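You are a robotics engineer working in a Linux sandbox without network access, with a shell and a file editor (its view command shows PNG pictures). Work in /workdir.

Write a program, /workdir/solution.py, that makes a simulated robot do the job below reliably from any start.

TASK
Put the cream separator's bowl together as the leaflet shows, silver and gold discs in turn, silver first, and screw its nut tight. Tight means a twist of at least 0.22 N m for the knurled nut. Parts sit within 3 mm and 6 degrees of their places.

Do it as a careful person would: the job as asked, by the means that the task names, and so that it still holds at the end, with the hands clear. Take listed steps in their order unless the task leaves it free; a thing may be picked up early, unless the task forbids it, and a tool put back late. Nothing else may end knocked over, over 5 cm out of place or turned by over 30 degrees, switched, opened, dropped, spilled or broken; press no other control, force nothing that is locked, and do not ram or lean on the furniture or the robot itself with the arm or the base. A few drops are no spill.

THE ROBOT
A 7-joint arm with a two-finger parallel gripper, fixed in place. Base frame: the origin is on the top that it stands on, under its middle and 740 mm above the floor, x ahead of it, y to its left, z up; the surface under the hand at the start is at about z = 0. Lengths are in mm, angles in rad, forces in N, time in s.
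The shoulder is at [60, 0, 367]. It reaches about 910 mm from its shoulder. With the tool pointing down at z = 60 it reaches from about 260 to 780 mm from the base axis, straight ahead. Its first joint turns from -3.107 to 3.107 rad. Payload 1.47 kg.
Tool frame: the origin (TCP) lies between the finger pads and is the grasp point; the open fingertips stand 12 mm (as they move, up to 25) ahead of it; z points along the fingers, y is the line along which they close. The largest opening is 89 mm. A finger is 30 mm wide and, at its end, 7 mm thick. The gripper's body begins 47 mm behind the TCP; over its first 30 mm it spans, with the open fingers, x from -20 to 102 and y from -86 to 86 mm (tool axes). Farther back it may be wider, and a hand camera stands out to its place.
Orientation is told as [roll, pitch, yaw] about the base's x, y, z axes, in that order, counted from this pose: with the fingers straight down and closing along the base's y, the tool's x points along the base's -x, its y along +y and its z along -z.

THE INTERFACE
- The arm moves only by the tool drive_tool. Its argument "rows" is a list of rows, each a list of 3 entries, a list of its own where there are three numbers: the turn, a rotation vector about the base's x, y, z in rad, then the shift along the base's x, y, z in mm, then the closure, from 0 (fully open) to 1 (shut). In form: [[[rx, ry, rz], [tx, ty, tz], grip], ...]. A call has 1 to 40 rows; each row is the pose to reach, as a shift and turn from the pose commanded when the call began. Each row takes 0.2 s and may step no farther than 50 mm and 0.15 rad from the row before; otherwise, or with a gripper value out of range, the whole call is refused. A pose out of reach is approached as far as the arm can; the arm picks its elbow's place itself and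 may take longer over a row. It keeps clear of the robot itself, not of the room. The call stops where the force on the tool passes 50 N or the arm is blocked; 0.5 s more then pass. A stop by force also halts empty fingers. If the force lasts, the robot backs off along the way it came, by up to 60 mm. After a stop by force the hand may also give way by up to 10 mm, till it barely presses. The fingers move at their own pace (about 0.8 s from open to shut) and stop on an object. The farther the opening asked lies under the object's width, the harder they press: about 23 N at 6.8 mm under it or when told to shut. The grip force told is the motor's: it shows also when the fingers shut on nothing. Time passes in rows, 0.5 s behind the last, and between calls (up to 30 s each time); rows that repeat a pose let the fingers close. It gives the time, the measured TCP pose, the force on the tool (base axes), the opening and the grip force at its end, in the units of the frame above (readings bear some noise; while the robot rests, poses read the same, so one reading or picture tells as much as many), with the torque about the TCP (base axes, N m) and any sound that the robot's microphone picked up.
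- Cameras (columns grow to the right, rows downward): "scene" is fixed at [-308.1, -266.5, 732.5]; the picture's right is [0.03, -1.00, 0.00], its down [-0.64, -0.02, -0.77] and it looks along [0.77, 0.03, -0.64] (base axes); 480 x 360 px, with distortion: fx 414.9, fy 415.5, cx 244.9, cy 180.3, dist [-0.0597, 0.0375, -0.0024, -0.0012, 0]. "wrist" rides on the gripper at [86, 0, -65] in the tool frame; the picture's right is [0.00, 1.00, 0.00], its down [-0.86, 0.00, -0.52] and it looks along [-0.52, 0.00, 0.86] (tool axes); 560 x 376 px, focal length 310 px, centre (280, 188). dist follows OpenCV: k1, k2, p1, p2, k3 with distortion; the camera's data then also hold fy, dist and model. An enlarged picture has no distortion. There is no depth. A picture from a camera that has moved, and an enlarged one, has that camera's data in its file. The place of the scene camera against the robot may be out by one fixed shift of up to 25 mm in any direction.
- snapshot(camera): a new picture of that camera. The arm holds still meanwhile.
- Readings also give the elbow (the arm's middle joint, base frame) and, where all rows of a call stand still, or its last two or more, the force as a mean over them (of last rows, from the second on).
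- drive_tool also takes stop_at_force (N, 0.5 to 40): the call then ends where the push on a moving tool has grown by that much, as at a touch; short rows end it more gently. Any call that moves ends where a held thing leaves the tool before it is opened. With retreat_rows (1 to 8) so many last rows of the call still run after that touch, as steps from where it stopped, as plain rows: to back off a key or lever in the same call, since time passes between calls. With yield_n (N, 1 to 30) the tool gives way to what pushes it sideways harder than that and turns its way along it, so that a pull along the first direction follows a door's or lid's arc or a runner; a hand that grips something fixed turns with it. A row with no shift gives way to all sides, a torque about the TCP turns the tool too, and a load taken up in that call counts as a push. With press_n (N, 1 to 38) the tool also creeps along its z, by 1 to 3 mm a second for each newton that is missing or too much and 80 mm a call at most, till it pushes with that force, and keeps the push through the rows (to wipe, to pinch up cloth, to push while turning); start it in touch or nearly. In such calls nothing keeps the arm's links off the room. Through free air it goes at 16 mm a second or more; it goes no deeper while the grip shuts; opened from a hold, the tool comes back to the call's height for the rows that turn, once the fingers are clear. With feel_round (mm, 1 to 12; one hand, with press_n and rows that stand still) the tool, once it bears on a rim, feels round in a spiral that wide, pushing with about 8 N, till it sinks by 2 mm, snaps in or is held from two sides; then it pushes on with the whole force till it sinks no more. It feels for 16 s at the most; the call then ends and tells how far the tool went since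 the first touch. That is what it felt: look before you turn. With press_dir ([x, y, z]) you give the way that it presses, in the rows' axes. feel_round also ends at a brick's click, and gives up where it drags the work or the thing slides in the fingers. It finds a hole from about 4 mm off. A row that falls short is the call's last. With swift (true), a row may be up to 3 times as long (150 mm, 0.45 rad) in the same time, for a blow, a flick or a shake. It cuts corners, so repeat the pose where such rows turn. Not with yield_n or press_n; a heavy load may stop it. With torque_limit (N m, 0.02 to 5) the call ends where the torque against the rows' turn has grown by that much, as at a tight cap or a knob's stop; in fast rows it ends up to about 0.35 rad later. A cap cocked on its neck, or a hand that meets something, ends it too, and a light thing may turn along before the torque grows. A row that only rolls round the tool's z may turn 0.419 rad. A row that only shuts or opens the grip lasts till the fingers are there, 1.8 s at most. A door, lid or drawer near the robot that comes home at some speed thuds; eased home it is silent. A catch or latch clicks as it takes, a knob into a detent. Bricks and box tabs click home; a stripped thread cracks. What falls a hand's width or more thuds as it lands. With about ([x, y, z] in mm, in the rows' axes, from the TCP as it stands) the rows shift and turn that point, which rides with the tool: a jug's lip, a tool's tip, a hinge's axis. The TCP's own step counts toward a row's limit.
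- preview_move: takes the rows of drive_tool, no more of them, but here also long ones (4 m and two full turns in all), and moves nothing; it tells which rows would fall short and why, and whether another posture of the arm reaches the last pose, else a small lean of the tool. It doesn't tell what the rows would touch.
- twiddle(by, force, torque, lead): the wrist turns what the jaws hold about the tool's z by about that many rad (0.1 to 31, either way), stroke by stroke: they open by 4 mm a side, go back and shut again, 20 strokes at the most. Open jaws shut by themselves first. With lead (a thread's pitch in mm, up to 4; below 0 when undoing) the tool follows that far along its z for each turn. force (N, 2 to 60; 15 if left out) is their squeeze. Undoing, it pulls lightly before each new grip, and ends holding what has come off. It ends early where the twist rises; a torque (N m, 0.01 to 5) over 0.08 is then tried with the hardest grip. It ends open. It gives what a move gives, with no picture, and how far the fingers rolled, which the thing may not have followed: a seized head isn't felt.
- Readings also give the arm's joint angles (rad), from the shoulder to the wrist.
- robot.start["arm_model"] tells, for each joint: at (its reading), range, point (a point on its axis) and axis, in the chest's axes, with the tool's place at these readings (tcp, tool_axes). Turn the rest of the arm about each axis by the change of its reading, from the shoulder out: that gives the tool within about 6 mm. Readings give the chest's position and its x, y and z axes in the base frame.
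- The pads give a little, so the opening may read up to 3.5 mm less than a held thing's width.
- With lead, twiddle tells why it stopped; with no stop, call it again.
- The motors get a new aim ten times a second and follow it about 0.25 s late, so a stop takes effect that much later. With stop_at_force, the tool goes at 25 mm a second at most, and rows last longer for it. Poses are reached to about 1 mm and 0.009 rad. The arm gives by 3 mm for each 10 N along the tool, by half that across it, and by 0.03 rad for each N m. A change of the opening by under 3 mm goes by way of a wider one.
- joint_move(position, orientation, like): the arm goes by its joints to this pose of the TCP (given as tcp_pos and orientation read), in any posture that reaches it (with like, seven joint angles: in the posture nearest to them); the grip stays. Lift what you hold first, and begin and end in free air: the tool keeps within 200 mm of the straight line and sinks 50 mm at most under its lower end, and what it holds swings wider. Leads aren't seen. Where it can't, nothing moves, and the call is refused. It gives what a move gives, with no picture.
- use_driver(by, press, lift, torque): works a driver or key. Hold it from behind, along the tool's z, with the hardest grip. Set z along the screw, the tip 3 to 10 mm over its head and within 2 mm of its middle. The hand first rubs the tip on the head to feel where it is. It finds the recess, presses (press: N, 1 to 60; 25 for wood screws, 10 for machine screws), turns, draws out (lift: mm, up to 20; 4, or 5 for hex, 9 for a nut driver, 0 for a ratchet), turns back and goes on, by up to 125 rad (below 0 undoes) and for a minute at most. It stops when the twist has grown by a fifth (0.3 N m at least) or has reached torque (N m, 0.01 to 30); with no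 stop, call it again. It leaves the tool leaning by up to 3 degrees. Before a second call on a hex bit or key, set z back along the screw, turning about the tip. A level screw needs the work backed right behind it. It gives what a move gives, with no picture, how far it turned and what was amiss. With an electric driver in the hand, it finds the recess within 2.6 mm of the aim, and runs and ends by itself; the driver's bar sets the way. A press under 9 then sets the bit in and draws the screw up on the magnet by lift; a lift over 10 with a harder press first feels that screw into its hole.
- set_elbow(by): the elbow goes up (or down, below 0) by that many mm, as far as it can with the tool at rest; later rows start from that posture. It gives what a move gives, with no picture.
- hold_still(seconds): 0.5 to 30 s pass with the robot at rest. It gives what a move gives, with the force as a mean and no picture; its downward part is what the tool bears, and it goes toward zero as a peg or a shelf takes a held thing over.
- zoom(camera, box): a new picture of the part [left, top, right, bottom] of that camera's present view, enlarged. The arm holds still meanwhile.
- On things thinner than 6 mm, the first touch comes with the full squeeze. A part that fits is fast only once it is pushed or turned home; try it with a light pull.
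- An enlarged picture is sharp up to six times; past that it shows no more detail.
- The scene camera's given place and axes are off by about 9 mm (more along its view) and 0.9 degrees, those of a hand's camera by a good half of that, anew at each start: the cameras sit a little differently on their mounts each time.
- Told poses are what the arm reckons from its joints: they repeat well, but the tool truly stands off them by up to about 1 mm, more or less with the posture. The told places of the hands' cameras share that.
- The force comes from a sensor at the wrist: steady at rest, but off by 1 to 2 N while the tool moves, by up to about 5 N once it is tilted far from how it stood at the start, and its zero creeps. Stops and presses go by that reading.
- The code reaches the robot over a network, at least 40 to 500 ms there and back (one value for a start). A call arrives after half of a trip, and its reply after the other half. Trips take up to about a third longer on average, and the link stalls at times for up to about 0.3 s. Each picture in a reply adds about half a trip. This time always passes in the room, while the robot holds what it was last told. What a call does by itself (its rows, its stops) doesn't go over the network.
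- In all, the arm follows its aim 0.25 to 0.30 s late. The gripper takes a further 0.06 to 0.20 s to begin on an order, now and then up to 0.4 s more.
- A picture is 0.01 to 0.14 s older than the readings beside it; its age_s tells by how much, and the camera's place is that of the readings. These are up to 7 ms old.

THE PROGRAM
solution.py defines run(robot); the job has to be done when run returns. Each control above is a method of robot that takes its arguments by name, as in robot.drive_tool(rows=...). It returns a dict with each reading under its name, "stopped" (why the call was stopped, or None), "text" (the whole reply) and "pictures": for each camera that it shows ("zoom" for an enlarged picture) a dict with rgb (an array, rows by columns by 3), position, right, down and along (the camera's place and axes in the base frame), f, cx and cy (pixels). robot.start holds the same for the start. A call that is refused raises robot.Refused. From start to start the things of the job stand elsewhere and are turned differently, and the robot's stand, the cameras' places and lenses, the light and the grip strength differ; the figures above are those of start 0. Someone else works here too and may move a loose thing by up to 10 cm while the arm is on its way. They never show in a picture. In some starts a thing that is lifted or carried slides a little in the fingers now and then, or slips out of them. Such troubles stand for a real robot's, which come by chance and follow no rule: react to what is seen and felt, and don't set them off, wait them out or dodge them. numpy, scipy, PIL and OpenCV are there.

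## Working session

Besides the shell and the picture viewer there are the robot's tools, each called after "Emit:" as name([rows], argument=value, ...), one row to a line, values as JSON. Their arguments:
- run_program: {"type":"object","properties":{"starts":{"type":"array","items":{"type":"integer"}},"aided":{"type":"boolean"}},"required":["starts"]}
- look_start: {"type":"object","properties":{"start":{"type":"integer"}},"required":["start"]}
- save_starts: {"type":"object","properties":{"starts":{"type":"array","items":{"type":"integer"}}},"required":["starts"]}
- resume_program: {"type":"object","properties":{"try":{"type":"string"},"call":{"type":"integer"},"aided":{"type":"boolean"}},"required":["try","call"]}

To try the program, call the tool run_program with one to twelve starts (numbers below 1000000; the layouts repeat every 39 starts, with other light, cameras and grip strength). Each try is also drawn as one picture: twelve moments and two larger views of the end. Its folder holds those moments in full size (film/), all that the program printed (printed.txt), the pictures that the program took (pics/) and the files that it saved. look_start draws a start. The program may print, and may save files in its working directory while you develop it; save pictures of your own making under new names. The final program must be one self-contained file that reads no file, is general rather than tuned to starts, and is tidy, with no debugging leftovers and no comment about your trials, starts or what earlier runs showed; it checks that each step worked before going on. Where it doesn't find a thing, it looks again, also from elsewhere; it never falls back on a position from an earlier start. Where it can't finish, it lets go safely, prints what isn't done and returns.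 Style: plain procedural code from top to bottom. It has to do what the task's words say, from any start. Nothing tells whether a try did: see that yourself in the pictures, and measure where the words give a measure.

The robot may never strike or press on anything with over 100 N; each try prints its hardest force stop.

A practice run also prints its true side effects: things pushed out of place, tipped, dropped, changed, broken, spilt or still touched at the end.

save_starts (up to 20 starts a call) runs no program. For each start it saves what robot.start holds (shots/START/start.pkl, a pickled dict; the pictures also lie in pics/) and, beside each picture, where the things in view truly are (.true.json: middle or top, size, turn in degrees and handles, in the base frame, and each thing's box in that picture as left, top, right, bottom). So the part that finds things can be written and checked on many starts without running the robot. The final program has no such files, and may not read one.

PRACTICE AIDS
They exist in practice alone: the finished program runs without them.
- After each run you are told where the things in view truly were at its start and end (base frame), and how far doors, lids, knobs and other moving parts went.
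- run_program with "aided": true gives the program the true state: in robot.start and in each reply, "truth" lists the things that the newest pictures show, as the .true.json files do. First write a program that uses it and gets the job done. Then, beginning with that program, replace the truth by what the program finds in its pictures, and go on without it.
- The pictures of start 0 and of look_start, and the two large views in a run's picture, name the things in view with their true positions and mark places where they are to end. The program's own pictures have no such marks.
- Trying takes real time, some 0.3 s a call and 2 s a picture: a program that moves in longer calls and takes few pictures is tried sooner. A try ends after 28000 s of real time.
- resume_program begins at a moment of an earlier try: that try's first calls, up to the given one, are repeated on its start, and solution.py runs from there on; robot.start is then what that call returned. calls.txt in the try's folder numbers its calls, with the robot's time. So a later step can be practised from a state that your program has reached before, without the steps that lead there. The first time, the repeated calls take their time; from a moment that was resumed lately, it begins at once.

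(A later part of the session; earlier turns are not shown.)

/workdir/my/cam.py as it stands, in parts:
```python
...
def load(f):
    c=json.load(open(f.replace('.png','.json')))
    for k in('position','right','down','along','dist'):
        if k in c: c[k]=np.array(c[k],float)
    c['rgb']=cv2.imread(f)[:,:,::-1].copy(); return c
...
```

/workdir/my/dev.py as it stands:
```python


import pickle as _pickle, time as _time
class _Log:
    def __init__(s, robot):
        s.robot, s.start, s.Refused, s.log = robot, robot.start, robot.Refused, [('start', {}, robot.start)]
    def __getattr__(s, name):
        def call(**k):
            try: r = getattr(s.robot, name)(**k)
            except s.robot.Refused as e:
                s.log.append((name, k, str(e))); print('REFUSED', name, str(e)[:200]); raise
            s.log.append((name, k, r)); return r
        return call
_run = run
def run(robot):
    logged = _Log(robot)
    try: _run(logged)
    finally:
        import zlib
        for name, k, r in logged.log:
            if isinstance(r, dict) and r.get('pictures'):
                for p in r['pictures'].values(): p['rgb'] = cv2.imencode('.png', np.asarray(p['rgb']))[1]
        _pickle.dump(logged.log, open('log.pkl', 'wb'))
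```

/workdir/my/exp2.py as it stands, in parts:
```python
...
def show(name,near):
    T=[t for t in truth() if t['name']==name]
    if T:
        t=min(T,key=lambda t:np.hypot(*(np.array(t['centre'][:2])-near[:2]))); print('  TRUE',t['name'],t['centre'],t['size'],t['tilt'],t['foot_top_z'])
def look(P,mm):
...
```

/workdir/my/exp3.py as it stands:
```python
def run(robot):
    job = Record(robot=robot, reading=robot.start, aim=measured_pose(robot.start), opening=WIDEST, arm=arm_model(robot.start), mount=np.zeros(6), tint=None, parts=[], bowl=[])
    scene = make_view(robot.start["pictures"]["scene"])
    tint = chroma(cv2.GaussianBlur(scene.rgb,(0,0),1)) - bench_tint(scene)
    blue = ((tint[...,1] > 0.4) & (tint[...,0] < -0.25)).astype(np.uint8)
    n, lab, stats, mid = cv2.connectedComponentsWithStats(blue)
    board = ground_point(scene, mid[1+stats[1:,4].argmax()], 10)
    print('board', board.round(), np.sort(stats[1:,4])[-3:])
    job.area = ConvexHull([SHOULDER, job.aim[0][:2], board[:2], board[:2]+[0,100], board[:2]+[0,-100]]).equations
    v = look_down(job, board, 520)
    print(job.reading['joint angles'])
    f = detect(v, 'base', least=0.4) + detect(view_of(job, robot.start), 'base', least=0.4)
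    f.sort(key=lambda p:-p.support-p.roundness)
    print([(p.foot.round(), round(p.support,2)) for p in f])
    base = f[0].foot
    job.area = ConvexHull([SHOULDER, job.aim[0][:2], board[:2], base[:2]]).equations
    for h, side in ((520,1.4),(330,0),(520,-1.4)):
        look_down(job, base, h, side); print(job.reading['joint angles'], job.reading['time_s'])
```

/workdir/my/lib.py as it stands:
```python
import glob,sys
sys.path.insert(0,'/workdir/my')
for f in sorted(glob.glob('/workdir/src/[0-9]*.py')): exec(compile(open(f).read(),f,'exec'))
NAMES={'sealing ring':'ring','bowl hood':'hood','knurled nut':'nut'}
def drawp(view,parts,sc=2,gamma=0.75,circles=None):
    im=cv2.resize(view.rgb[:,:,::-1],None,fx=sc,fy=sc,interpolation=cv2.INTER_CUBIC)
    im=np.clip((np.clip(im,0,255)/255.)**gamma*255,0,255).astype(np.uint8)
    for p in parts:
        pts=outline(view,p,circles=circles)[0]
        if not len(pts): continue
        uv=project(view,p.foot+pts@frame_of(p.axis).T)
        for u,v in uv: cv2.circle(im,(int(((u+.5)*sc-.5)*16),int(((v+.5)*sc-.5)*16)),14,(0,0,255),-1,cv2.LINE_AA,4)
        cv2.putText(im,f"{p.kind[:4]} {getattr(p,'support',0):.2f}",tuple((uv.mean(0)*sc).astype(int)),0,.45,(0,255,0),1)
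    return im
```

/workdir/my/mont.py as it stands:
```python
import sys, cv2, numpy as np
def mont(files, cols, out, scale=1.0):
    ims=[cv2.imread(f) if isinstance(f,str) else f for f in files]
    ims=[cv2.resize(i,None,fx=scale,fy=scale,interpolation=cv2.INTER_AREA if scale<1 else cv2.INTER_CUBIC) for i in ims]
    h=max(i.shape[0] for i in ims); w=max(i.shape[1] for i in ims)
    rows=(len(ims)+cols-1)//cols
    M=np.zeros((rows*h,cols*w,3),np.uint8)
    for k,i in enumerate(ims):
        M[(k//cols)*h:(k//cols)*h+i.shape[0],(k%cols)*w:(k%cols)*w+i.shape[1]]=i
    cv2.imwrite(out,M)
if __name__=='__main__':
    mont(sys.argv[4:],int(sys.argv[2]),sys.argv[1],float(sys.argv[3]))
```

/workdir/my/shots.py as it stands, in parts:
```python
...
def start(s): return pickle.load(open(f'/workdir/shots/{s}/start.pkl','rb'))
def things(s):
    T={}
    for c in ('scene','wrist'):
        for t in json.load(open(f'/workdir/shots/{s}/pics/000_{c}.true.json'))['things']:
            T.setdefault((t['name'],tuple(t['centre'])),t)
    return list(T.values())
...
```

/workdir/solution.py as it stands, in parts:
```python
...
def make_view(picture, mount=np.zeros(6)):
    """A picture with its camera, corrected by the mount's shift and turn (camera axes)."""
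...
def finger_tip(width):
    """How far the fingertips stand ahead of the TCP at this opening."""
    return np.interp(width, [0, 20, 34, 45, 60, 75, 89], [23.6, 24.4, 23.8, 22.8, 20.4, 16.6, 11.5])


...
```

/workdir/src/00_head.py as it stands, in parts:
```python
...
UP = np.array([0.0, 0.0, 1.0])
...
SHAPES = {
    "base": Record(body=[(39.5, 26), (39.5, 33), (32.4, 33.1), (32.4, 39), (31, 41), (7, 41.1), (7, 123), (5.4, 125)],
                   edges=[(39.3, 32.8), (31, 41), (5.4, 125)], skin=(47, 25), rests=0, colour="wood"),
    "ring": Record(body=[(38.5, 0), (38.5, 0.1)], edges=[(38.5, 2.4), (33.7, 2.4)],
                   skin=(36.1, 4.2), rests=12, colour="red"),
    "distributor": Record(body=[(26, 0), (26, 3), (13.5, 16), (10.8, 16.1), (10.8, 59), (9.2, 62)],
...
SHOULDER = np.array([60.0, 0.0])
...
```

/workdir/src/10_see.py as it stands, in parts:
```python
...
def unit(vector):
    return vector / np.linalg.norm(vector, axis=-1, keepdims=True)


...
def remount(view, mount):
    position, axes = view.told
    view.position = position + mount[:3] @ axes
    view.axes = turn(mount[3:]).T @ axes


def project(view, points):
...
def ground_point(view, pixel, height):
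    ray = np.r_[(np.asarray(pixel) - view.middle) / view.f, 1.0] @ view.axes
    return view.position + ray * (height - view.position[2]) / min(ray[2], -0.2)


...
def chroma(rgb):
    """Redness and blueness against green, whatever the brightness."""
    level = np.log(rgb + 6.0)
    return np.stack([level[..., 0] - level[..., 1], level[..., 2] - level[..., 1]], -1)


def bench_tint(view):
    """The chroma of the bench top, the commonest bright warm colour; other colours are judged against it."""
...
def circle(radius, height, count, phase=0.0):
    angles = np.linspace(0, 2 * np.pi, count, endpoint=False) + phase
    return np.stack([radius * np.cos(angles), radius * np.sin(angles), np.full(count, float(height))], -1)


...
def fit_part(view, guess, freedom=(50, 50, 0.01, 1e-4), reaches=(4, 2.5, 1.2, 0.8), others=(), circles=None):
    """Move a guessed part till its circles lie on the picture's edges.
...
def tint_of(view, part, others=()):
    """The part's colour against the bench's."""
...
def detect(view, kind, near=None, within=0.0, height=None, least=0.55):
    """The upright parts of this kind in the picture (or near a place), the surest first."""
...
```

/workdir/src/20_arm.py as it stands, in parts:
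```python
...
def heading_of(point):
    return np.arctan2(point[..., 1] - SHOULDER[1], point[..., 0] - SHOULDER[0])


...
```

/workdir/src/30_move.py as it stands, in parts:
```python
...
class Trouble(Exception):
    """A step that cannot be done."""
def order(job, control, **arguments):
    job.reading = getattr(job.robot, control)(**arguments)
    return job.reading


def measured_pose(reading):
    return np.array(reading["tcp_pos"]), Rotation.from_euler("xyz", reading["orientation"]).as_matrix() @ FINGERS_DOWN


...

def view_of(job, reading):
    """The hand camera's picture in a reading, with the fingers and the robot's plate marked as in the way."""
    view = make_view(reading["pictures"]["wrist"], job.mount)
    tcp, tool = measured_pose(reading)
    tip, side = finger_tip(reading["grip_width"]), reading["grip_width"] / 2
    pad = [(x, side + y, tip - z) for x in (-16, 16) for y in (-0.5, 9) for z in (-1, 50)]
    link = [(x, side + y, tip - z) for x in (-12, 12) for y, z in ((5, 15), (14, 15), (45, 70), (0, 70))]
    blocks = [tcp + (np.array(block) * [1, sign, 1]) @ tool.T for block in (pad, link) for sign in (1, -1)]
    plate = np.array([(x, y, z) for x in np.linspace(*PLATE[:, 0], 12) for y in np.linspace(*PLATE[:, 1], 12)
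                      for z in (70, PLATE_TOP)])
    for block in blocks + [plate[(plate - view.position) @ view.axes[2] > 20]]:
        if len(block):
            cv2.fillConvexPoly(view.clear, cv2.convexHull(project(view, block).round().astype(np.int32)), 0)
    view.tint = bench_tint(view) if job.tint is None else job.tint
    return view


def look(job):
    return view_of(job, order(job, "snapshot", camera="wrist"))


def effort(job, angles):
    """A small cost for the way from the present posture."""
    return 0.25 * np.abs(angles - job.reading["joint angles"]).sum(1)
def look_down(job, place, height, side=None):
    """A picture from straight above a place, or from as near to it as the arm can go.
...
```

Emit:
run_program(starts=[0,1,7])

```text
start 0: the program crashed; ended at 3 s after 2 calls; force stops 0; side effects: none; picture: runs/008_start0/film.png
truly, at the start (base frame, mm): silver disc middle [251.0, -134.0, 32.0], turned -52.0 degrees; gold disc middle [156.0, -150.0, 32.0], turned -52.0 degrees; silver disc middle [211.0, -221.0, 32.0], turned -52.0 degrees; gold disc middle [290.0, -46.0, 32.0], turned -52.0 degrees; silver disc middle [400.0, -189.0, 32.0], turned -52.0 degrees; gold disc middle [196.0, -62.0, 32.0], turned -52.0 degrees; silver disc middle [266.0, -292.0, 32.0], turned -52.0 degrees; gold disc middle [306.0, -205.0, 32.0], turned -52.0 degrees; silver disc middle [361.0, -276.0, 32.0], turned -52.0 degrees; gold disc middle [345.0, -117.0, 32.0], turned -52.0 degrees; sealing ring middle [594.0, -109.0, 14.0], turned -45.0 degrees; distributor middle [772.0, -220.0, 31.0], turned 140.0 degrees; necked disc middle [669.0, -338.0, 17.0], turned -52.0 degrees; bowl hood middle [592.0, -258.0, 41.0], turned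 51.0 degrees; knurled nut middle [366.0, 9.0, 7.0], turned 141.0 degrees; drying board middle [278.0, -169.0, 22.0], turned -52.0 degrees
truly, at the end (base frame, mm): silver disc middle [251.0, -134.0, 32.0], turned -52.0 degrees; gold disc middle [156.0, -150.0, 32.0], turned -52.0 degrees; silver disc middle [211.0, -221.0, 32.0], turned -52.0 degrees; gold disc middle [290.0, -46.0, 32.0], turned -52.0 degrees; silver disc middle [400.0, -189.0, 32.0], turned -52.0 degrees; gold disc middle [196.0, -62.0, 32.0], turned -52.0 degrees; silver disc middle [266.0, -292.0, 32.0], turned -52.0 degrees; gold disc middle [306.0, -205.0, 32.0], turned -52.0 degrees; silver disc middle [361.0, -276.0, 32.0], turned -52.0 degrees; gold disc middle [345.0, -117.0, 32.0], turned -52.0 degrees; sealing ring middle [594.0, -109.0, 14.0], turned -45.0 degrees; distributor middle [772.0, -220.0, 31.0], turned 140.0 degrees; necked disc middle [669.0, -338.0, 17.0], turned -52.0 degrees; bowl hood middle [592.0, -258.0, 41.0], turned 51.0 degrees; knurled nut middle [366.0, 9.0, 7.0], turned 141.0 degrees; drying board middle [278.0, -169.0, 22.0], turned -52.0 degrees
board [ 252. -190.   10.] [   8  202 5792]
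Traceback (most recent call last):
  File "solution.py", line 571, in run
    try: _run(logged)
         ~~~~^^^^^^^^
  File "solution.py", line 546, in run
    v = look_down(job, board, 520)
  File "solution.py", line 536, in look_down
    return look(job)
  File "solution.py", line 516, in look
    return view_of(job, order(job, "snapshot", camera="wrist"))
  File "solution.py", line 501, in view_of
    tcp, tool = measured_pose(reading)
                ~~~~~~~~~~~~~^^^^^^^^^
  File "solution.py", line 419, in measured_pose
    return np.array(reading["tcp_pos"]), Rotation.from_euler("xyz", reading["orientation"]).as_matrix() @ FINGERS_DOWN
                    ~~~~~~~^^^^^^^^^^^
KeyError: 'tcp_pos'

start 1: the program crashed; ended at 3 s after 2 calls; force stops 0; side effects: none; picture: runs/008_start1/film.png
truly, at the start (base frame, mm): silver disc middle [201.0, 665.0, 32.0], turned -74.0 degrees; gold disc middle [107.0, 684.0, 32.0], turned -74.0 degrees; silver disc middle [132.0, 598.0, 32.0], turned -74.0 degrees; gold disc middle [270.0, 732.0, 32.0], turned -74.0 degrees; silver disc middle [321.0, 559.0, 32.0], turned -74.0 degrees; gold disc middle [176.0, 751.0, 32.0], turned -74.0 degrees; silver disc middle [158.0, 511.0, 32.0], turned -74.0 degrees; gold disc middle [227.0, 578.0, 32.0], turned -74.0 degrees; silver disc middle [252.0, 492.0, 32.0], turned -74.0 degrees; gold disc middle [295.0, 646.0, 32.0], turned -74.0 degrees; sealing ring middle [443.0, 379.0, 14.0], turned -86.0 degrees; distributor middle [486.0, 181.0, 31.0], turned 124.0 degrees; necked disc middle [317.0, 247.0, 17.0], turned -92.0 degrees; bowl hood middle [322.0, 373.0, 41.0], turned -89.0 degrees; knurled nut middle [436.0, 475.0, 7.0], turned 173.0 degrees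; drying board middle [214.0, 622.0, 22.0], turned -74.0 degrees
truly, at the end (base frame, mm): silver disc middle [201.0, 665.0, 32.0], turned -74.0 degrees; gold disc middle [107.0, 684.0, 32.0], turned -74.0 degrees; silver disc middle [132.0, 598.0, 32.0], turned -74.0 degrees; gold disc middle [270.0, 732.0, 32.0], turned -74.0 degrees; silver disc middle [321.0, 559.0, 32.0], turned -74.0 degrees; gold disc middle [176.0, 751.0, 32.0], turned -74.0 degrees; silver disc middle [158.0, 511.0, 32.0], turned -74.0 degrees; gold disc middle [227.0, 578.0, 32.0], turned -74.0 degrees; silver disc middle [252.0, 492.0, 32.0], turned -74.0 degrees; gold disc middle [295.0, 646.0, 32.0], turned -74.0 degrees; sealing ring middle [443.0, 379.0, 14.0], turned -86.0 degrees; distributor middle [486.0, 181.0, 31.0], turned 124.0 degrees; necked disc middle [317.0, 247.0, 17.0], turned -92.0 degrees; bowl hood middle [322.0, 373.0, 41.0], turned -89.0 degrees; knurled nut middle [436.0, 475.0, 7.0], turned 173.0 degrees; drying board middle [214.0, 622.0, 22.0], turned -74.0 degrees
board [209. 671.  10.] [   3  182 6057]
Traceback (most recent call last):
  File "solution.py", line 571, in run
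    try: _run(logged)
         ~~~~^^^^^^^^
  File "solution.py", line 546, in run
    v = look_down(job, board, 520)
  File "solution.py", line 536, in look_down
    return look(job)
  File "solution.py", line 516, in look
    return view_of(job, order(job, "snapshot", camera="wrist"))
  File "solution.py", line 501, in view_of
    tcp, tool = measured_pose(reading)
                ~~~~~~~~~~~~~^^^^^^^^^
  File "solution.py", line 419, in measured_pose
    return np.array(reading["tcp_pos"]), Rotation.from_euler("xyz", reading["orientation"]).as_matrix() @ FINGERS_DOWN
                    ~~~~~~~^^^^^^^^^^^
KeyError: 'tcp_pos'

start 7: the program crashed; ended at 4 s after 2 calls; force stops 0; side effects: none; picture: runs/008_start7/film.png
truly, at the start (base frame, mm): silver disc middle [728.0, 112.0, 32.0], turned -169.0 degrees; gold disc middle [756.0, 204.0, 32.0], turned -169.0 degrees; silver disc middle [667.0, 187.0, 32.0], turned -169.0 degrees; gold disc middle [788.0, 37.0, 32.0], turned -169.0 degrees; silver disc middle [611.0, 3.0, 32.0], turned -169.0 degrees; gold disc middle [816.0, 129.0, 32.0], turned -169.0 degrees; silver disc middle [579.0, 170.0, 32.0], turned -169.0 degrees; gold disc middle [639.0, 95.0, 32.0], turned -169.0 degrees; silver disc middle [551.0, 78.0, 32.0], turned -169.0 degrees; gold disc middle [699.0, 20.0, 32.0], turned -169.0 degrees; sealing ring middle [399.0, -74.0, 14.0], turned -177.0 degrees; distributor middle [233.0, -93.0, 31.0], turned 96.0 degrees; necked disc middle [231.0, 96.0, 17.0], turned 140.0 degrees; bowl hood middle [361.0, 35.0, 41.0], turned 179.0 degrees; knurled nut middle [637.0, -93.0, 7.0], turned 96.0 degrees; separator leaflet middle [503.0, -254.0, 133.0], turned -179.0 degrees
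truly, at the end (base frame, mm): silver disc middle [728.0, 112.0, 32.0], turned -169.0 degrees; gold disc middle [756.0, 204.0, 32.0], turned -169.0 degrees; silver disc middle [667.0, 187.0, 32.0], turned -169.0 degrees; gold disc middle [788.0, 37.0, 32.0], turned -169.0 degrees; silver disc middle [611.0, 3.0, 32.0], turned -169.0 degrees; gold disc middle [816.0, 129.0, 32.0], turned -169.0 degrees; silver disc middle [579.0, 170.0, 32.0], turned -169.0 degrees; gold disc middle [639.0, 95.0, 32.0], turned -169.0 degrees; silver disc middle [551.0, 78.0, 32.0], turned -169.0 degrees; gold disc middle [699.0, 20.0, 32.0], turned -169.0 degrees; sealing ring middle [399.0, -74.0, 14.0], turned -177.0 degrees; distributor middle [233.0, -93.0, 31.0], turned 96.0 degrees; necked disc middle [231.0, 96.0, 17.0], turned 140.0 degrees; bowl hood middle [361.0, 35.0, 41.0], turned 179.0 degrees; knurled nut middle [637.0, -93.0, 7.0], turned 96.0 degrees; drying board middle [683.0, 103.0, 22.0], turned -169.0 degrees
board [729. 125.  10.] [ 120 5279]
Traceback (most recent call last):
  File "solution.py", line 571, in run
    try: _run(logged)
         ~~~~^^^^^^^^
  File "solution.py", line 546, in run
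    v = look_down(job, board, 520)
  File "solution.py", line 536, in look_down
    return look(job)
  File "solution.py", line 516, in look
    return view_of(job, order(job, "snapshot", camera="wrist"))
  File "solution.py", line 501, in view_of
    tcp, tool = measured_pose(reading)
                ~~~~~~~~~~~~~^^^^^^^^^
  File "solution.py", line 419, in measured_pose
    return np.array(reading["tcp_pos"]), Rotation.from_euler("xyz", reading["orientation"]).as_matrix() @ FINGERS_DOWN
                    ~~~~~~~^^^^^^^^^^^
KeyError: 'tcp_pos'
```

```bash
cd /workdir; python3 - <<'E'
s=open('/workdir/src/30_move.py').read()
s=s.replace('''def view_of(job, reading):
    """The hand camera's picture in a reading, with the fingers and the robot's plate marked as in the way."""
    view = make_view(reading["pictures"]["wrist"], job.mount)
    tcp, tool = measured_pose(reading)
    tip, side = finger_tip(reading["grip_width"]), reading["grip_width"] / 2
''','''def look(job):
    """A picture from the hand's camera, with the fingers and the robot's plate marked as in the way."""
    view = make_view(job.robot.snapshot(camera="wrist")["pictures"]["wrist"], job.mount)
    tcp, tool = measured_pose(job.reading)
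    tip, side = finger_tip(job.reading["grip_width"]), job.reading["grip_width"] / 2
''')
s=s.replace('''def look(job):
    return view_of(job, order(job, "snapshot", camera="wrist"))


''','')
open('/workdir/src/30_move.py','w').write(s)
E
sed -i "s/ + detect(view_of(job, robot.start), 'base', least=0.4)//" my/exp3.py
cat src/[0-9]*.py my/exp3.py my/dev.py > solution.py
```

```text
(no output)
```

Emit:
run_program(starts=[0,1,7,9])

```text
start 0: the program ran to its end; ended at 17 s after 8 calls; force stops 0; side effects: none; picture: runs/009_start0/film.png
truly, at the start (base frame, mm): silver disc middle [251.0, -134.0, 32.0], turned -52.0 degrees; gold disc middle [156.0, -150.0, 32.0], turned -52.0 degrees; silver disc middle [211.0, -221.0, 32.0], turned -52.0 degrees; gold disc middle [290.0, -46.0, 32.0], turned -52.0 degrees; silver disc middle [400.0, -189.0, 32.0], turned -52.0 degrees; gold disc middle [196.0, -62.0, 32.0], turned -52.0 degrees; silver disc middle [266.0, -292.0, 32.0], turned -52.0 degrees; gold disc middle [306.0, -205.0, 32.0], turned -52.0 degrees; silver disc middle [361.0, -276.0, 32.0], turned -52.0 degrees; gold disc middle [345.0, -117.0, 32.0], turned -52.0 degrees; sealing ring middle [594.0, -109.0, 14.0], turned -45.0 degrees; distributor middle [772.0, -220.0, 31.0], turned 140.0 degrees; necked disc middle [669.0, -338.0, 17.0], turned -52.0 degrees; bowl hood middle [592.0, -258.0, 41.0], turned 51.0 degrees; knurled nut middle [366.0, 9.0, 7.0], turned 141.0 degrees; drying board middle [278.0, -169.0, 22.0], turned -52.0 degrees
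truly, at the end (base frame, mm): silver disc middle [251.0, -134.0, 32.0], turned -52.0 degrees; gold disc middle [156.0, -150.0, 32.0], turned -52.0 degrees; silver disc middle [211.0, -221.0, 32.0], turned -52.0 degrees; gold disc middle [290.0, -46.0, 32.0], turned -52.0 degrees; silver disc middle [400.0, -189.0, 32.0], turned -52.0 degrees; gold disc middle [196.0, -62.0, 32.0], turned -52.0 degrees; silver disc middle [266.0, -292.0, 32.0], turned -52.0 degrees; gold disc middle [306.0, -205.0, 32.0], turned -52.0 degrees; silver disc middle [361.0, -276.0, 32.0], turned -52.0 degrees; gold disc middle [345.0, -117.0, 32.0], turned -52.0 degrees; sealing ring middle [594.0, -109.0, 14.0], turned -45.0 degrees; distributor middle [772.0, -220.0, 31.0], turned 140.0 degrees; necked disc middle [669.0, -338.0, 17.0], turned -52.0 degrees; bowl hood middle [592.0, -258.0, 41.0], turned 51.0 degrees; knurled nut middle [366.0, 9.0, 7.0], turned 141.0 degrees
board [ 252. -190.   10.] [   8  202 5792]
[-0.237, -0.497, -0.002, 2.274, -0.431, 1.691, 2.218]
[(array([ 483., -320.,    0.]), 0.48)]
[-0.922, 0.12, -0.035, 1.714, 0.557, 1.37, -1.747] 8.3
[-0.778, 0.068, 0.03, 2.386, 0.949, 0.428, -1.539] 10.9
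[-0.335, 0.115, -0.01, 1.717, -0.552, 1.365, 1.744] 16.1

start 1: the program crashed; ended at 3 s after 2 calls; force stops 0; side effects: none; picture: runs/009_start1/film.png
truly, at the start (base frame, mm): silver disc middle [201.0, 665.0, 32.0], turned -74.0 degrees; gold disc middle [107.0, 684.0, 32.0], turned -74.0 degrees; silver disc middle [132.0, 598.0, 32.0], turned -74.0 degrees; gold disc middle [270.0, 732.0, 32.0], turned -74.0 degrees; silver disc middle [321.0, 559.0, 32.0], turned -74.0 degrees; gold disc middle [176.0, 751.0, 32.0], turned -74.0 degrees; silver disc middle [158.0, 511.0, 32.0], turned -74.0 degrees; gold disc middle [227.0, 578.0, 32.0], turned -74.0 degrees; silver disc middle [252.0, 492.0, 32.0], turned -74.0 degrees; gold disc middle [295.0, 646.0, 32.0], turned -74.0 degrees; sealing ring middle [443.0, 379.0, 14.0], turned -86.0 degrees; distributor middle [486.0, 181.0, 31.0], turned 124.0 degrees; necked disc middle [317.0, 247.0, 17.0], turned -92.0 degrees; bowl hood middle [322.0, 373.0, 41.0], turned -89.0 degrees; knurled nut middle [436.0, 475.0, 7.0], turned 173.0 degrees; drying board middle [214.0, 622.0, 22.0], turned -74.0 degrees
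truly, at the end (base frame, mm): silver disc middle [201.0, 665.0, 32.0], turned -74.0 degrees; gold disc middle [107.0, 684.0, 32.0], turned -74.0 degrees; silver disc middle [132.0, 598.0, 32.0], turned -74.0 degrees; gold disc middle [270.0, 732.0, 32.0], turned -74.0 degrees; silver disc middle [321.0, 559.0, 32.0], turned -74.0 degrees; gold disc middle [176.0, 751.0, 32.0], turned -74.0 degrees; silver disc middle [158.0, 511.0, 32.0], turned -74.0 degrees; gold disc middle [227.0, 578.0, 32.0], turned -74.0 degrees; silver disc middle [252.0, 492.0, 32.0], turned -74.0 degrees; gold disc middle [295.0, 646.0, 32.0], turned -74.0 degrees; sealing ring middle [443.0, 379.0, 14.0], turned -86.0 degrees; distributor middle [486.0, 181.0, 31.0], turned 124.0 degrees; necked disc middle [317.0, 247.0, 17.0], turned -92.0 degrees; bowl hood middle [322.0, 373.0, 41.0], turned -89.0 degrees; knurled nut middle [436.0, 475.0, 7.0], turned 173.0 degrees; drying board middle [214.0, 622.0, 22.0], turned -74.0 degrees
board [209. 671.  10.] [   3  182 6057]
[1.267, 0.171, 0.072, 1.775, 0.077, 0.658, -0.152]
[]
Traceback (most recent call last):
  File "solution.py", line 567, in run
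    try: _run(logged)
         ~~~~^^^^^^^^
  File "solution.py", line 547, in run
    base = f[0].foot
           ~^^^
IndexError: list index out of range

start 7: the program crashed; ended at 4 s after 2 calls; force stops 0; side effects: none; picture: runs/009_start7/film.png
truly, at the start (base frame, mm): silver disc middle [728.0, 112.0, 32.0], turned -169.0 degrees; gold disc middle [756.0, 204.0, 32.0], turned -169.0 degrees; silver disc middle [667.0, 187.0, 32.0], turned -169.0 degrees; gold disc middle [788.0, 37.0, 32.0], turned -169.0 degrees; silver disc middle [611.0, 3.0, 32.0], turned -169.0 degrees; gold disc middle [816.0, 129.0, 32.0], turned -169.0 degrees; silver disc middle [579.0, 170.0, 32.0], turned -169.0 degrees; gold disc middle [639.0, 95.0, 32.0], turned -169.0 degrees; silver disc middle [551.0, 78.0, 32.0], turned -169.0 degrees; gold disc middle [699.0, 20.0, 32.0], turned -169.0 degrees; sealing ring middle [399.0, -74.0, 14.0], turned -177.0 degrees; distributor middle [233.0, -93.0, 31.0], turned 96.0 degrees; necked disc middle [231.0, 96.0, 17.0], turned 140.0 degrees; bowl hood middle [361.0, 35.0, 41.0], turned 179.0 degrees; knurled nut middle [637.0, -93.0, 7.0], turned 96.0 degrees; separator leaflet middle [503.0, -254.0, 133.0], turned -179.0 degrees
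truly, at the end (base frame, mm): silver disc middle [728.0, 112.0, 32.0], turned -169.0 degrees; gold disc middle [756.0, 204.0, 32.0], turned -169.0 degrees; silver disc middle [667.0, 187.0, 32.0], turned -169.0 degrees; gold disc middle [788.0, 37.0, 32.0], turned -169.0 degrees; silver disc middle [611.0, 3.0, 32.0], turned -169.0 degrees; gold disc middle [816.0, 129.0, 32.0], turned -169.0 degrees; silver disc middle [579.0, 170.0, 32.0], turned -169.0 degrees; gold disc middle [639.0, 95.0, 32.0], turned -169.0 degrees; silver disc middle [551.0, 78.0, 32.0], turned -169.0 degrees; gold disc middle [699.0, 20.0, 32.0], turned -169.0 degrees; sealing ring middle [399.0, -74.0, 14.0], turned -177.0 degrees; distributor middle [233.0, -93.0, 31.0], turned 96.0 degrees; necked disc middle [231.0, 96.0, 17.0], turned 140.0 degrees; bowl hood middle [361.0, 35.0, 41.0], turned 179.0 degrees; knurled nut middle [637.0, -93.0, 7.0], turned 96.0 degrees; drying board middle [683.0, 103.0, 22.0], turned -169.0 degrees
board [729. 125.  10.] [ 120 5279]
[0.141, 0.169, 0.068, 1.78, -0.11, 0.656, 0.175]
[]
Traceback (most recent call last):
  File "solution.py", line 567, in run
    try: _run(logged)
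         ~~~~^^^^^^^^
  File "solution.py", line 547, in run
    base = f[0].foot
           ~^^^
IndexError: list index out of range

start 9: the program ran to its end; ended at 12 s after 8 calls; force stops 0; side effects: none; picture: runs/009_start9/film.png
truly, at the start (base frame, mm): silver disc middle [286.0, 73.0, 32.0], turned -38.0 degrees; gold disc middle [199.0, 33.0, 32.0], turned -38.0 degrees; silver disc middle [270.0, -22.0, 32.0], turned -38.0 degrees; gold disc middle [303.0, 167.0, 32.0], turned -38.0 degrees; silver disc middle [445.0, 57.0, 32.0], turned -38.0 degrees; gold disc middle [215.0, 128.0, 32.0], turned -38.0 degrees; silver disc middle [341.0, -77.0, 32.0], turned -38.0 degrees; gold disc middle [358.0, 17.0, 32.0], turned -38.0 degrees; silver disc middle [429.0, -38.0, 32.0], turned -38.0 degrees; gold disc middle [374.0, 112.0, 32.0], turned -38.0 degrees; sealing ring middle [647.0, -18.0, 14.0], turned -45.0 degrees; distributor middle [704.0, -92.0, 31.0], turned -44.0 degrees; necked disc middle [787.0, -250.0, 17.0], turned 156.0 degrees; bowl hood middle [599.0, -125.0, 41.0], turned -44.0 degrees; knurled nut middle [669.0, -274.0, 7.0], turned 13.0 degrees; drying board middle [322.0, 45.0, 22.0], turned -38.0 degrees
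truly, at the end (base frame, mm): silver disc middle [286.0, 73.0, 32.0], turned -38.0 degrees; gold disc middle [199.0, 33.0, 32.0], turned -38.0 degrees; silver disc middle [270.0, -22.0, 32.0], turned -38.0 degrees; gold disc middle [303.0, 167.0, 32.0], turned -38.0 degrees; silver disc middle [445.0, 57.0, 32.0], turned -38.0 degrees; gold disc middle [215.0, 128.0, 32.0], turned -38.0 degrees; silver disc middle [341.0, -77.0, 32.0], turned -38.0 degrees; gold disc middle [358.0, 17.0, 32.0], turned -38.0 degrees; silver disc middle [429.0, -38.0, 32.0], turned -38.0 degrees; gold disc middle [374.0, 112.0, 32.0], turned -38.0 degrees; sealing ring middle [647.0, -18.0, 14.0], turned -45.0 degrees; distributor middle [704.0, -92.0, 31.0], turned -44.0 degrees; necked disc middle [787.0, -250.0, 17.0], turned 156.0 degrees; bowl hood middle [599.0, -125.0, 41.0], turned -44.0 degrees; knurled nut middle [669.0, -274.0, 7.0], turned 13.0 degrees
board [367. -28.  10.] [ 145  452 2700]
[-0.59, -0.476, -0.012, 2.276, 0.482, 1.581, -2.044]
[(array([ 514., -205.,   -1.]), 0.76)]
[-0.653, 0.016, -0.094, 1.834, 0.552, 1.363, -1.768] 4.9
[-0.422, -0.026, 0.105, 2.494, -0.962, 0.421, 1.562] 9.8
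[-0.298, 0.014, 0.202, 1.838, -0.559, 1.363, 1.778] 12.0
```

```bash
cd /workdir; ls runs/009_start0 runs/009_start0/pics; cd my; python3 mont.py m1.png 3 1 ../runs/009_start{0,9}/pics/00[2468]_wrist.png ../runs/009_start{1,7}/pics/002_wrist.png
```

```text
runs/009_start0:
calls.txt
film
film.png
log.pkl
pics
printed.txt
solution.py

runs/009_start0/pics:
000_scene.json
000_scene.png
000_wrist.json
000_wrist.png
002_wrist.json
002_wrist.png
005_wrist.json
005_wrist.png
007_wrist.json
007_wrist.png
010_wrist.json
010_wrist.png
```

View /workdir/my/m1.png

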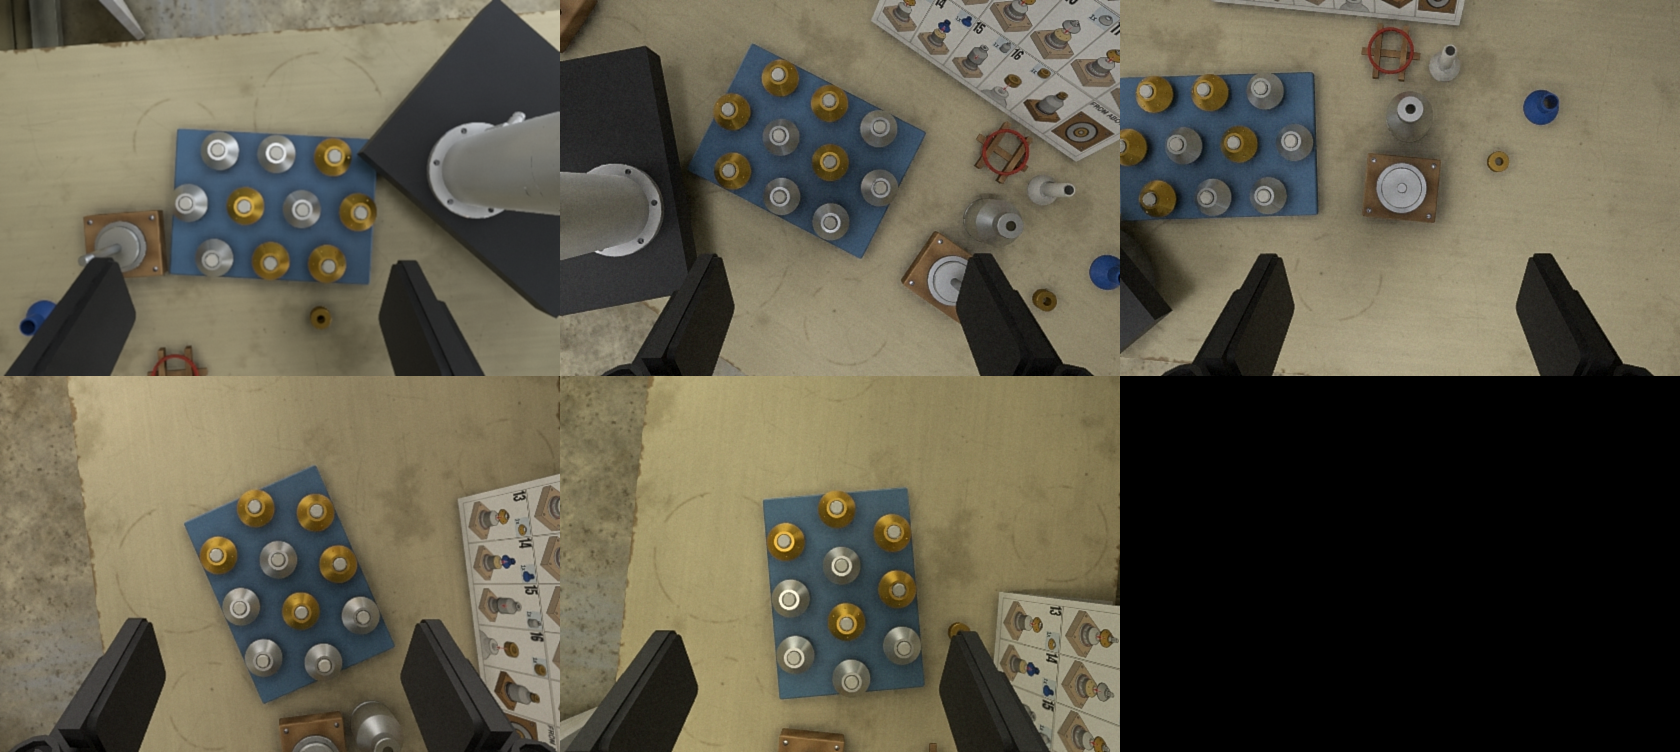

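```bash
cd /workdir; cat > src/40_find.py <<'E'


# ---------------------------------------------------------------- taking stock

def apart(one, other):
    return np.linalg.norm(one.foot[:2] - other.foot[:2])


def radius_of(kind):
    return max(radius for radius, _ in SHAPES[kind].body)


def sightings_in(view):
    """Every part that the picture seems to show, each with the pixel of its middle."""
    found = [part for kind in SHAPES for part in detect(view, kind, least=0.5)]
    for part in found:
        part.view, part.level = view, np.mean(SHAPES[part.kind].edges, axis=0)[1]
        part.pixel = project(view, part.foot + part.level * UP)
    return found


def grouped(sightings, within):
    """The sightings that different pictures agree on, the best confirmed group first."""
    groups = []
    for part in sorted(sightings, key=lambda part: -part.support):
        part.foot = ground_point(part.view, part.pixel, SHAPES[part.kind].rests + part.level) - part.level * UP
        same = [group for group in groups if group[0].kind == part.kind and apart(group[0], part) < within]
        if not same:
            groups.append([part])
        elif all(other.view is not part.view for other in same[0]):
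            same[0].append(part)
    groups = [group for group in groups if len(group) > 1]
    return sorted(groups, key=lambda group: -sum(part.support ** 2 for part in group))


def stock_of(groups):
    """The groups that can be real: no more of a kind than there are, and no two in one place."""
    kept = []
    for group in groups:
        part = group[0]
        wanted = sum(other[0].kind == part.kind for other in kept) < (["base"] + ASSEMBLY).count(part.kind)
        if wanted and all(apart(part, other[0]) > radius_of(part.kind) + radius_of(other[0].kind) - 5 for other in kept):
            kept.append(group)
    return kept


def calibrate(job, views, groups):
    """Find how the camera really sits on the hand, from parts seen in several pictures."""
    def misses(mount):
        for view in views:
            remount(view, mount)
        places = [np.array([ground_point(part.view, part.pixel, SHAPES[part.kind].rests + part.level)
                            for part in group]) for group in groups]
        return np.r_[np.ravel([miss for place in places for miss in place - place.mean(0)]), mount / MOUNT_SPREAD]

    job.mount = least_squares(misses, job.mount, x_scale=MOUNT_SPREAD, loss="soft_l1", f_scale=0.6).x
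    misses(job.mount)


def board_in_scene(job):
    """Roughly where the blue drying board lies, from the fixed camera."""
    view = make_view(job.robot.start["pictures"]["scene"])
    tint = chroma(cv2.GaussianBlur(view.rgb, (0, 0), 1)) - bench_tint(view)
    blue = ((tint[..., 1] > 0.4) & (tint[..., 0] < -0.25)).astype(np.uint8)
    count, _, sizes, middles = cv2.connectedComponentsWithStats(blue)
    return ground_point(view, middles[1 + sizes[1:, 4].argmax()], 10)[:2] if count > 1 else job.aim[0][:2]


def mark_area(job, places):
    """Note the area that is known to be free of walls: these places and the robot's own."""
    job.places += [place[:2] for place in places]
    job.area = ConvexHull([SHOULDER + [0, 20], SHOULDER - [0, 20]] + job.places).equations


def survey(job):
    """Look over the bench from above till the base and every part have shown in two pictures."""
    board = board_in_scene(job)
    mark_area(job, [board, job.aim[0]])
    middle = SHOULDER + 480 * unit(board - SHOULDER)
    stations = [(middle, 520, 1.4), (middle, 520, -1.4), (board, 480, None), (job.aim[0], 520, None)]
    views, sightings, base, stock = [], [], None, []
    while stations and (len(views) < 4 or len(stock) < 1 + len(ASSEMBLY)):
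        views.append(look_down(job, *stations.pop(0)))
        job.tint = views[0].tint
        sightings += sightings_in(views[-1])
        stock = stock_of(grouped(sightings, 28))
        if len(views) > 2 and stock:
            for within in (28, 10):
                calibrate(job, views, stock_of(grouped(sightings, within)))
            stock = stock_of(grouped(sightings, 5))
        bases = [group[0] for group in stock if group[0].kind == "base"]
        if bases and base is None:
            base = bases[0].foot[:2]
            mark_area(job, [base])
            around = [base + 170 * circle(1, 0, 5, heading_of(base))[k, :2] for k in (0, 2, 3, 1, 4)]
            stations = ([(base, 320, 0.0), (base, 520, None), (board, 480, None)]
                        + [(place, 480, None) for place in around])
    found = [Record(kind=group[0].kind, foot=np.median([part.foot for part in group], axis=0), axis=UP)
             for group in stock]
    job.bowl = [part for part in found if part.kind == "base"]
    job.parts = [part for part in found if part.kind != "base"]
    mark_area(job, [part.foot for part in found])
    if not job.bowl:
        raise Trouble("the bowl's base was not found")
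E
cat >> src/00_head.py <<'E'
MOUNT_SPREAD = np.array([5.0, 5.0, 5.0, 0.01, 0.01, 0.01])
ASSEMBLY = ["ring", "distributor"] + ["silver disc", "gold disc"] * 5 + ["necked disc", "hood", "nut"]
E
cat > my/rep.py <<'E'
from lib import *
import pickle
np.set_printoptions(precision=2,suppress=True,linewidth=200)
def getlog(run):
    log=pickle.load(open(f'/workdir/runs/{run}/log.pkl','rb'))
    for n,k,r in log:
        if isinstance(r,dict):
            for p in (r.get('pictures') or {}).values(): p['rgb']=cv2.imdecode(p['rgb'],-1)
    return log
def views_of(log,mount=np.zeros(6)):
    out={}; job=Record(mount=mount,tint=None)
    for i,(n,k,r) in enumerate(log):
        if isinstance(r,dict) and 'tcp_pos' in r: job.reading=r
        if n=='snapshot' and k['camera']=='wrist':
            job.robot=Record(snapshot=lambda camera:r); v=look(job); v.reading=job.reading; out[i]=v
            if job.tint is None: job.tint=v.tint
    return out
E
cd my; cat > a.py <<'E'
from rep import *
from shots import things
from mont import mont
import time
ims=[]
for s in (0,9):
    V=list(views_of(getlog(f'009_start{s}')).values()); job=Record(mount=np.zeros(6))
    t=time.time(); S=[p for v in V for p in sightings_in(v)]; print(len(S),time.time()-t)
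    for w in (28,10): calibrate(job,V,stock_of(grouped(S,w)))
    print(job.mount*[1,1,1,1000,1000,1000],time.time()-t)
    G=grouped(S,5); K=stock_of(G)
    T=things(s)
    for g in G:
        f=np.array([p.foot[:2] for p in g]); tt=[t for t in T if NAMES.get(t['name'],t['name'])==g[0].kind]
        e=min([np.median(f,0)-t['centre'][:2] for t in tt],key=np.linalg.norm) if tt else f.mean(0)
        print(any(g is k for k in K),g[0].kind,e,'spread',np.abs(f-f.mean(0)).max().round(1),np.array([p.support for p in g]))
    for v in V:
        im=drawp(v,[p for p in S if p.view is v],1.5); m=cv2.resize(v.clear,im.shape[1::-1])<.5; im[m]=im[m]//2+np.uint8([0,60,0]); ims.append(im)
mont(ims[:2]+ims[6:],2,'m1.png')
E
python3 a.py
```

```text
53 8.690359592437744
[ 8.24 -0.15  1.21 -2.16  1.79 -8.14] 8.743055582046509
True silver disc [-1.9   0.22] spread 0.2 [0.99 0.93 0.92 0.83]
True silver disc [-1.86  0.19] spread 0.3 [0.99 0.99 0.93]
True silver disc [-0.87  0.79] spread 0.2 [0.96 0.94 0.73]
True silver disc [-1.5   0.89] spread 0.1 [1.   0.77 0.71]
True ring [-0.63 -0.22] spread 0.9 [0.78 0.75 0.67 0.62]
True necked disc [-0.86 -0.04] spread 0.4 [1.   0.58 0.56 0.53]
True silver disc [-1.45  0.53] spread 0.0 [0.96 0.77]
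True gold disc [-1.45  1.  ] spread 0.3 [0.8  0.74 0.55]
False distributor [-407.9   -57.78] spread 1.7 [0.79 0.72 0.54]
True nut [-0.21  0.11] spread 0.2 [0.86 0.72]
True gold disc [-1.09  0.7 ] spread 0.2 [0.67 0.63 0.62]
True base [ 478.57 -311.69] spread 0.8 [0.64 0.63 0.59]
False distributor [-369.79   26.47] spread 0.3 [0.72 0.68]
False distributor [-499.32  -72.87] spread 0.3 [0.69 0.69]
True gold disc [-0.68  0.  ] spread 0.3 [0.77 0.59]
True gold disc [-1.22  1.16] spread 0.1 [0.63 0.63]
True gold disc [-0.49  0.36] spread 0.1 [0.67 0.57]
64 8.782384634017944
[ -1.65   0.13 -10.06   4.87  -0.34   1.43] 8.835758924484253
True nut [-0.2  -0.41] spread 0.4 [0.97 0.97 0.94 0.91]
True silver disc [-1.    0.14] spread 0.2 [1.   0.97 0.97]
True silver disc [-1.16  0.88] spread 0.3 [1.   0.97 0.95]
True silver disc [-0.58  0.82] spread 0.3 [0.97 0.96 0.92]
True necked disc [-0.46 -0.76] spread 0.6 [0.87 0.77 0.63 0.57]
True distributor [0.27 0.39] spread 0.4 [0.74 0.67 0.67 0.61]
True base [ 515.22 -205.42] spread 1.2 [0.76 0.64 0.63 0.62]
True silver disc [-1.23  0.17] spread 0.0 [0.99 0.87]
True silver disc [-0.7  0.1] spread 0.1 [0.99 0.83]
True ring [-0.47  0.2 ] spread 1.0 [0.75 0.58 0.57 0.55]
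True hood [-1.49  0.1 ] spread 0.4 [0.64 0.62 0.6  0.58]
True gold disc [-0.88  0.82] spread 0.5 [0.82 0.65 0.55]
False distributor [-272.88   48.28] spread 0.2 [0.75 0.71]
True gold disc [-0.92  0.36] spread 0.2 [0.82 0.58]
False distributor [-357.16   10.08] spread 0.1 [0.75 0.67]
True gold disc [-1.25  0.09] spread 0.2 [0.66 0.65]
True gold disc [-1.42  0.9 ] spread 0.1 [0.75 0.53]
True gold disc [-1.24  0.92] spread 0.2 [0.69 0.58]
```

View /workdir/my/m1.png

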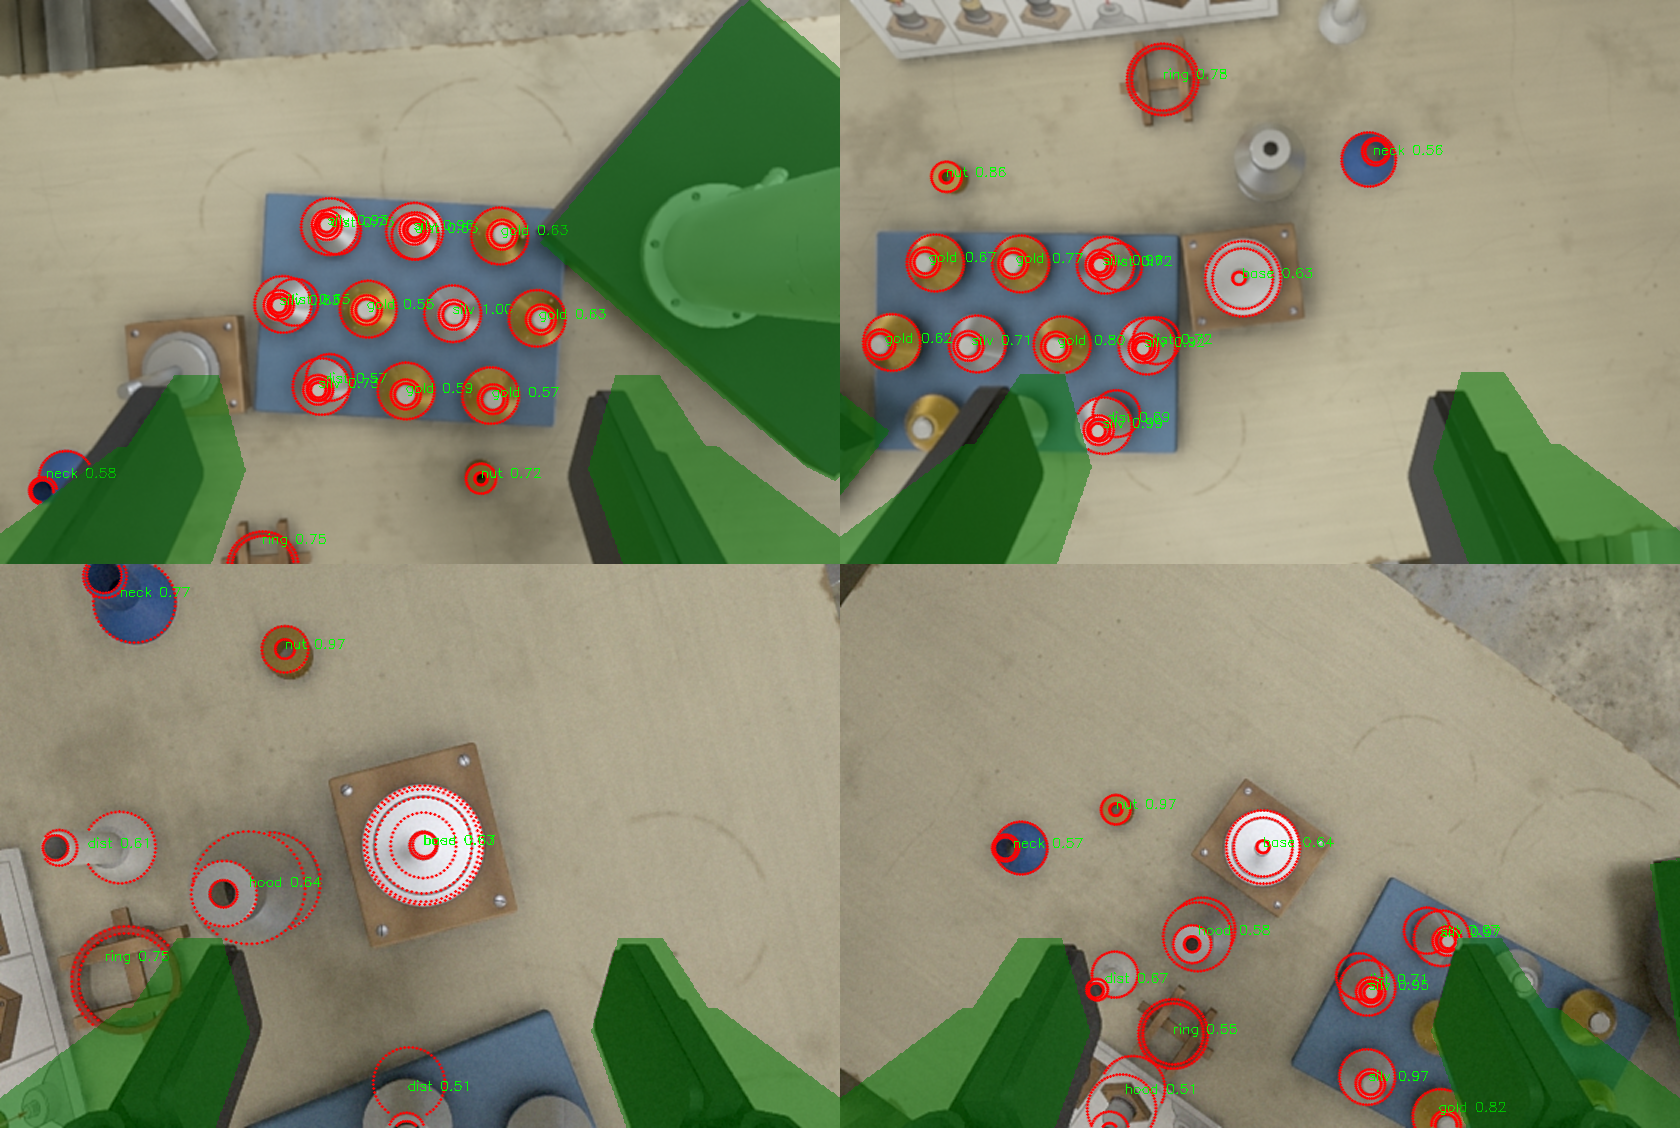

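```bash
cd /workdir/my; cat > a.py <<'E'
from rep import *
from shots import things
from mont import mont
M={0:[ 8.24,-0.15,1.21,-2.16,1.79,-8.14],9:[ -1.65,0.13,-10.06,4.87,-0.34,1.43]}; B={0:[478.6,-311.7],9:[515.2,-205.4]}
ims=[]
for s in (0,9):
    V=list(views_of(getlog(f'009_start{s}'),np.array(M[s])*[1,1,1,.001,.001,.001]).values())
    for vi in (1,2):
      v=V[vi]
      for k in ('base','hood','distributor','gold disc','ring','necked disc'):
        T=[np.r_[t['centre'][:2],t['foot_top_z'][0]] for t in things(s) if NAMES.get(t['name'],t['name'])==k] or [np.r_[B[s],0]]
        P=min(T,key=lambda P:np.linalg.norm(project(v,P)-v.middle))
        p=fit_part(v,Record(kind=k,foot=P,axis=UP),(50,50,2,1e-4),(2.5,1.2,.8))
        c=project(v,p.foot+UP*25); sc=4 if vi==1 else 2.5; h=140/sc
        A=np.float32([[sc,0,-(c[0]-h)*sc],[0,sc,-(c[1]-h)*sc]])
        im=cv2.warpAffine(v.rgb[:,:,::-1],A,(280,280),flags=cv2.INTER_CUBIC).clip(0,255).astype(np.uint8)
        if hasattr(p,'marks'):
            for u in p.marks[1]: cv2.circle(im,tuple((A@np.r_[u,1]).round().astype(int)),1,(0,0,255),-1)
        cv2.putText(im,f"{p.support:.2f} {np.round(tint_of(v,p),2)}",(3,14),0,.5,(0,255,0),1); ims.append(im)
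mont(ims,6,'m1.png')
E
python3 a.py
```

```text
(no output)
```

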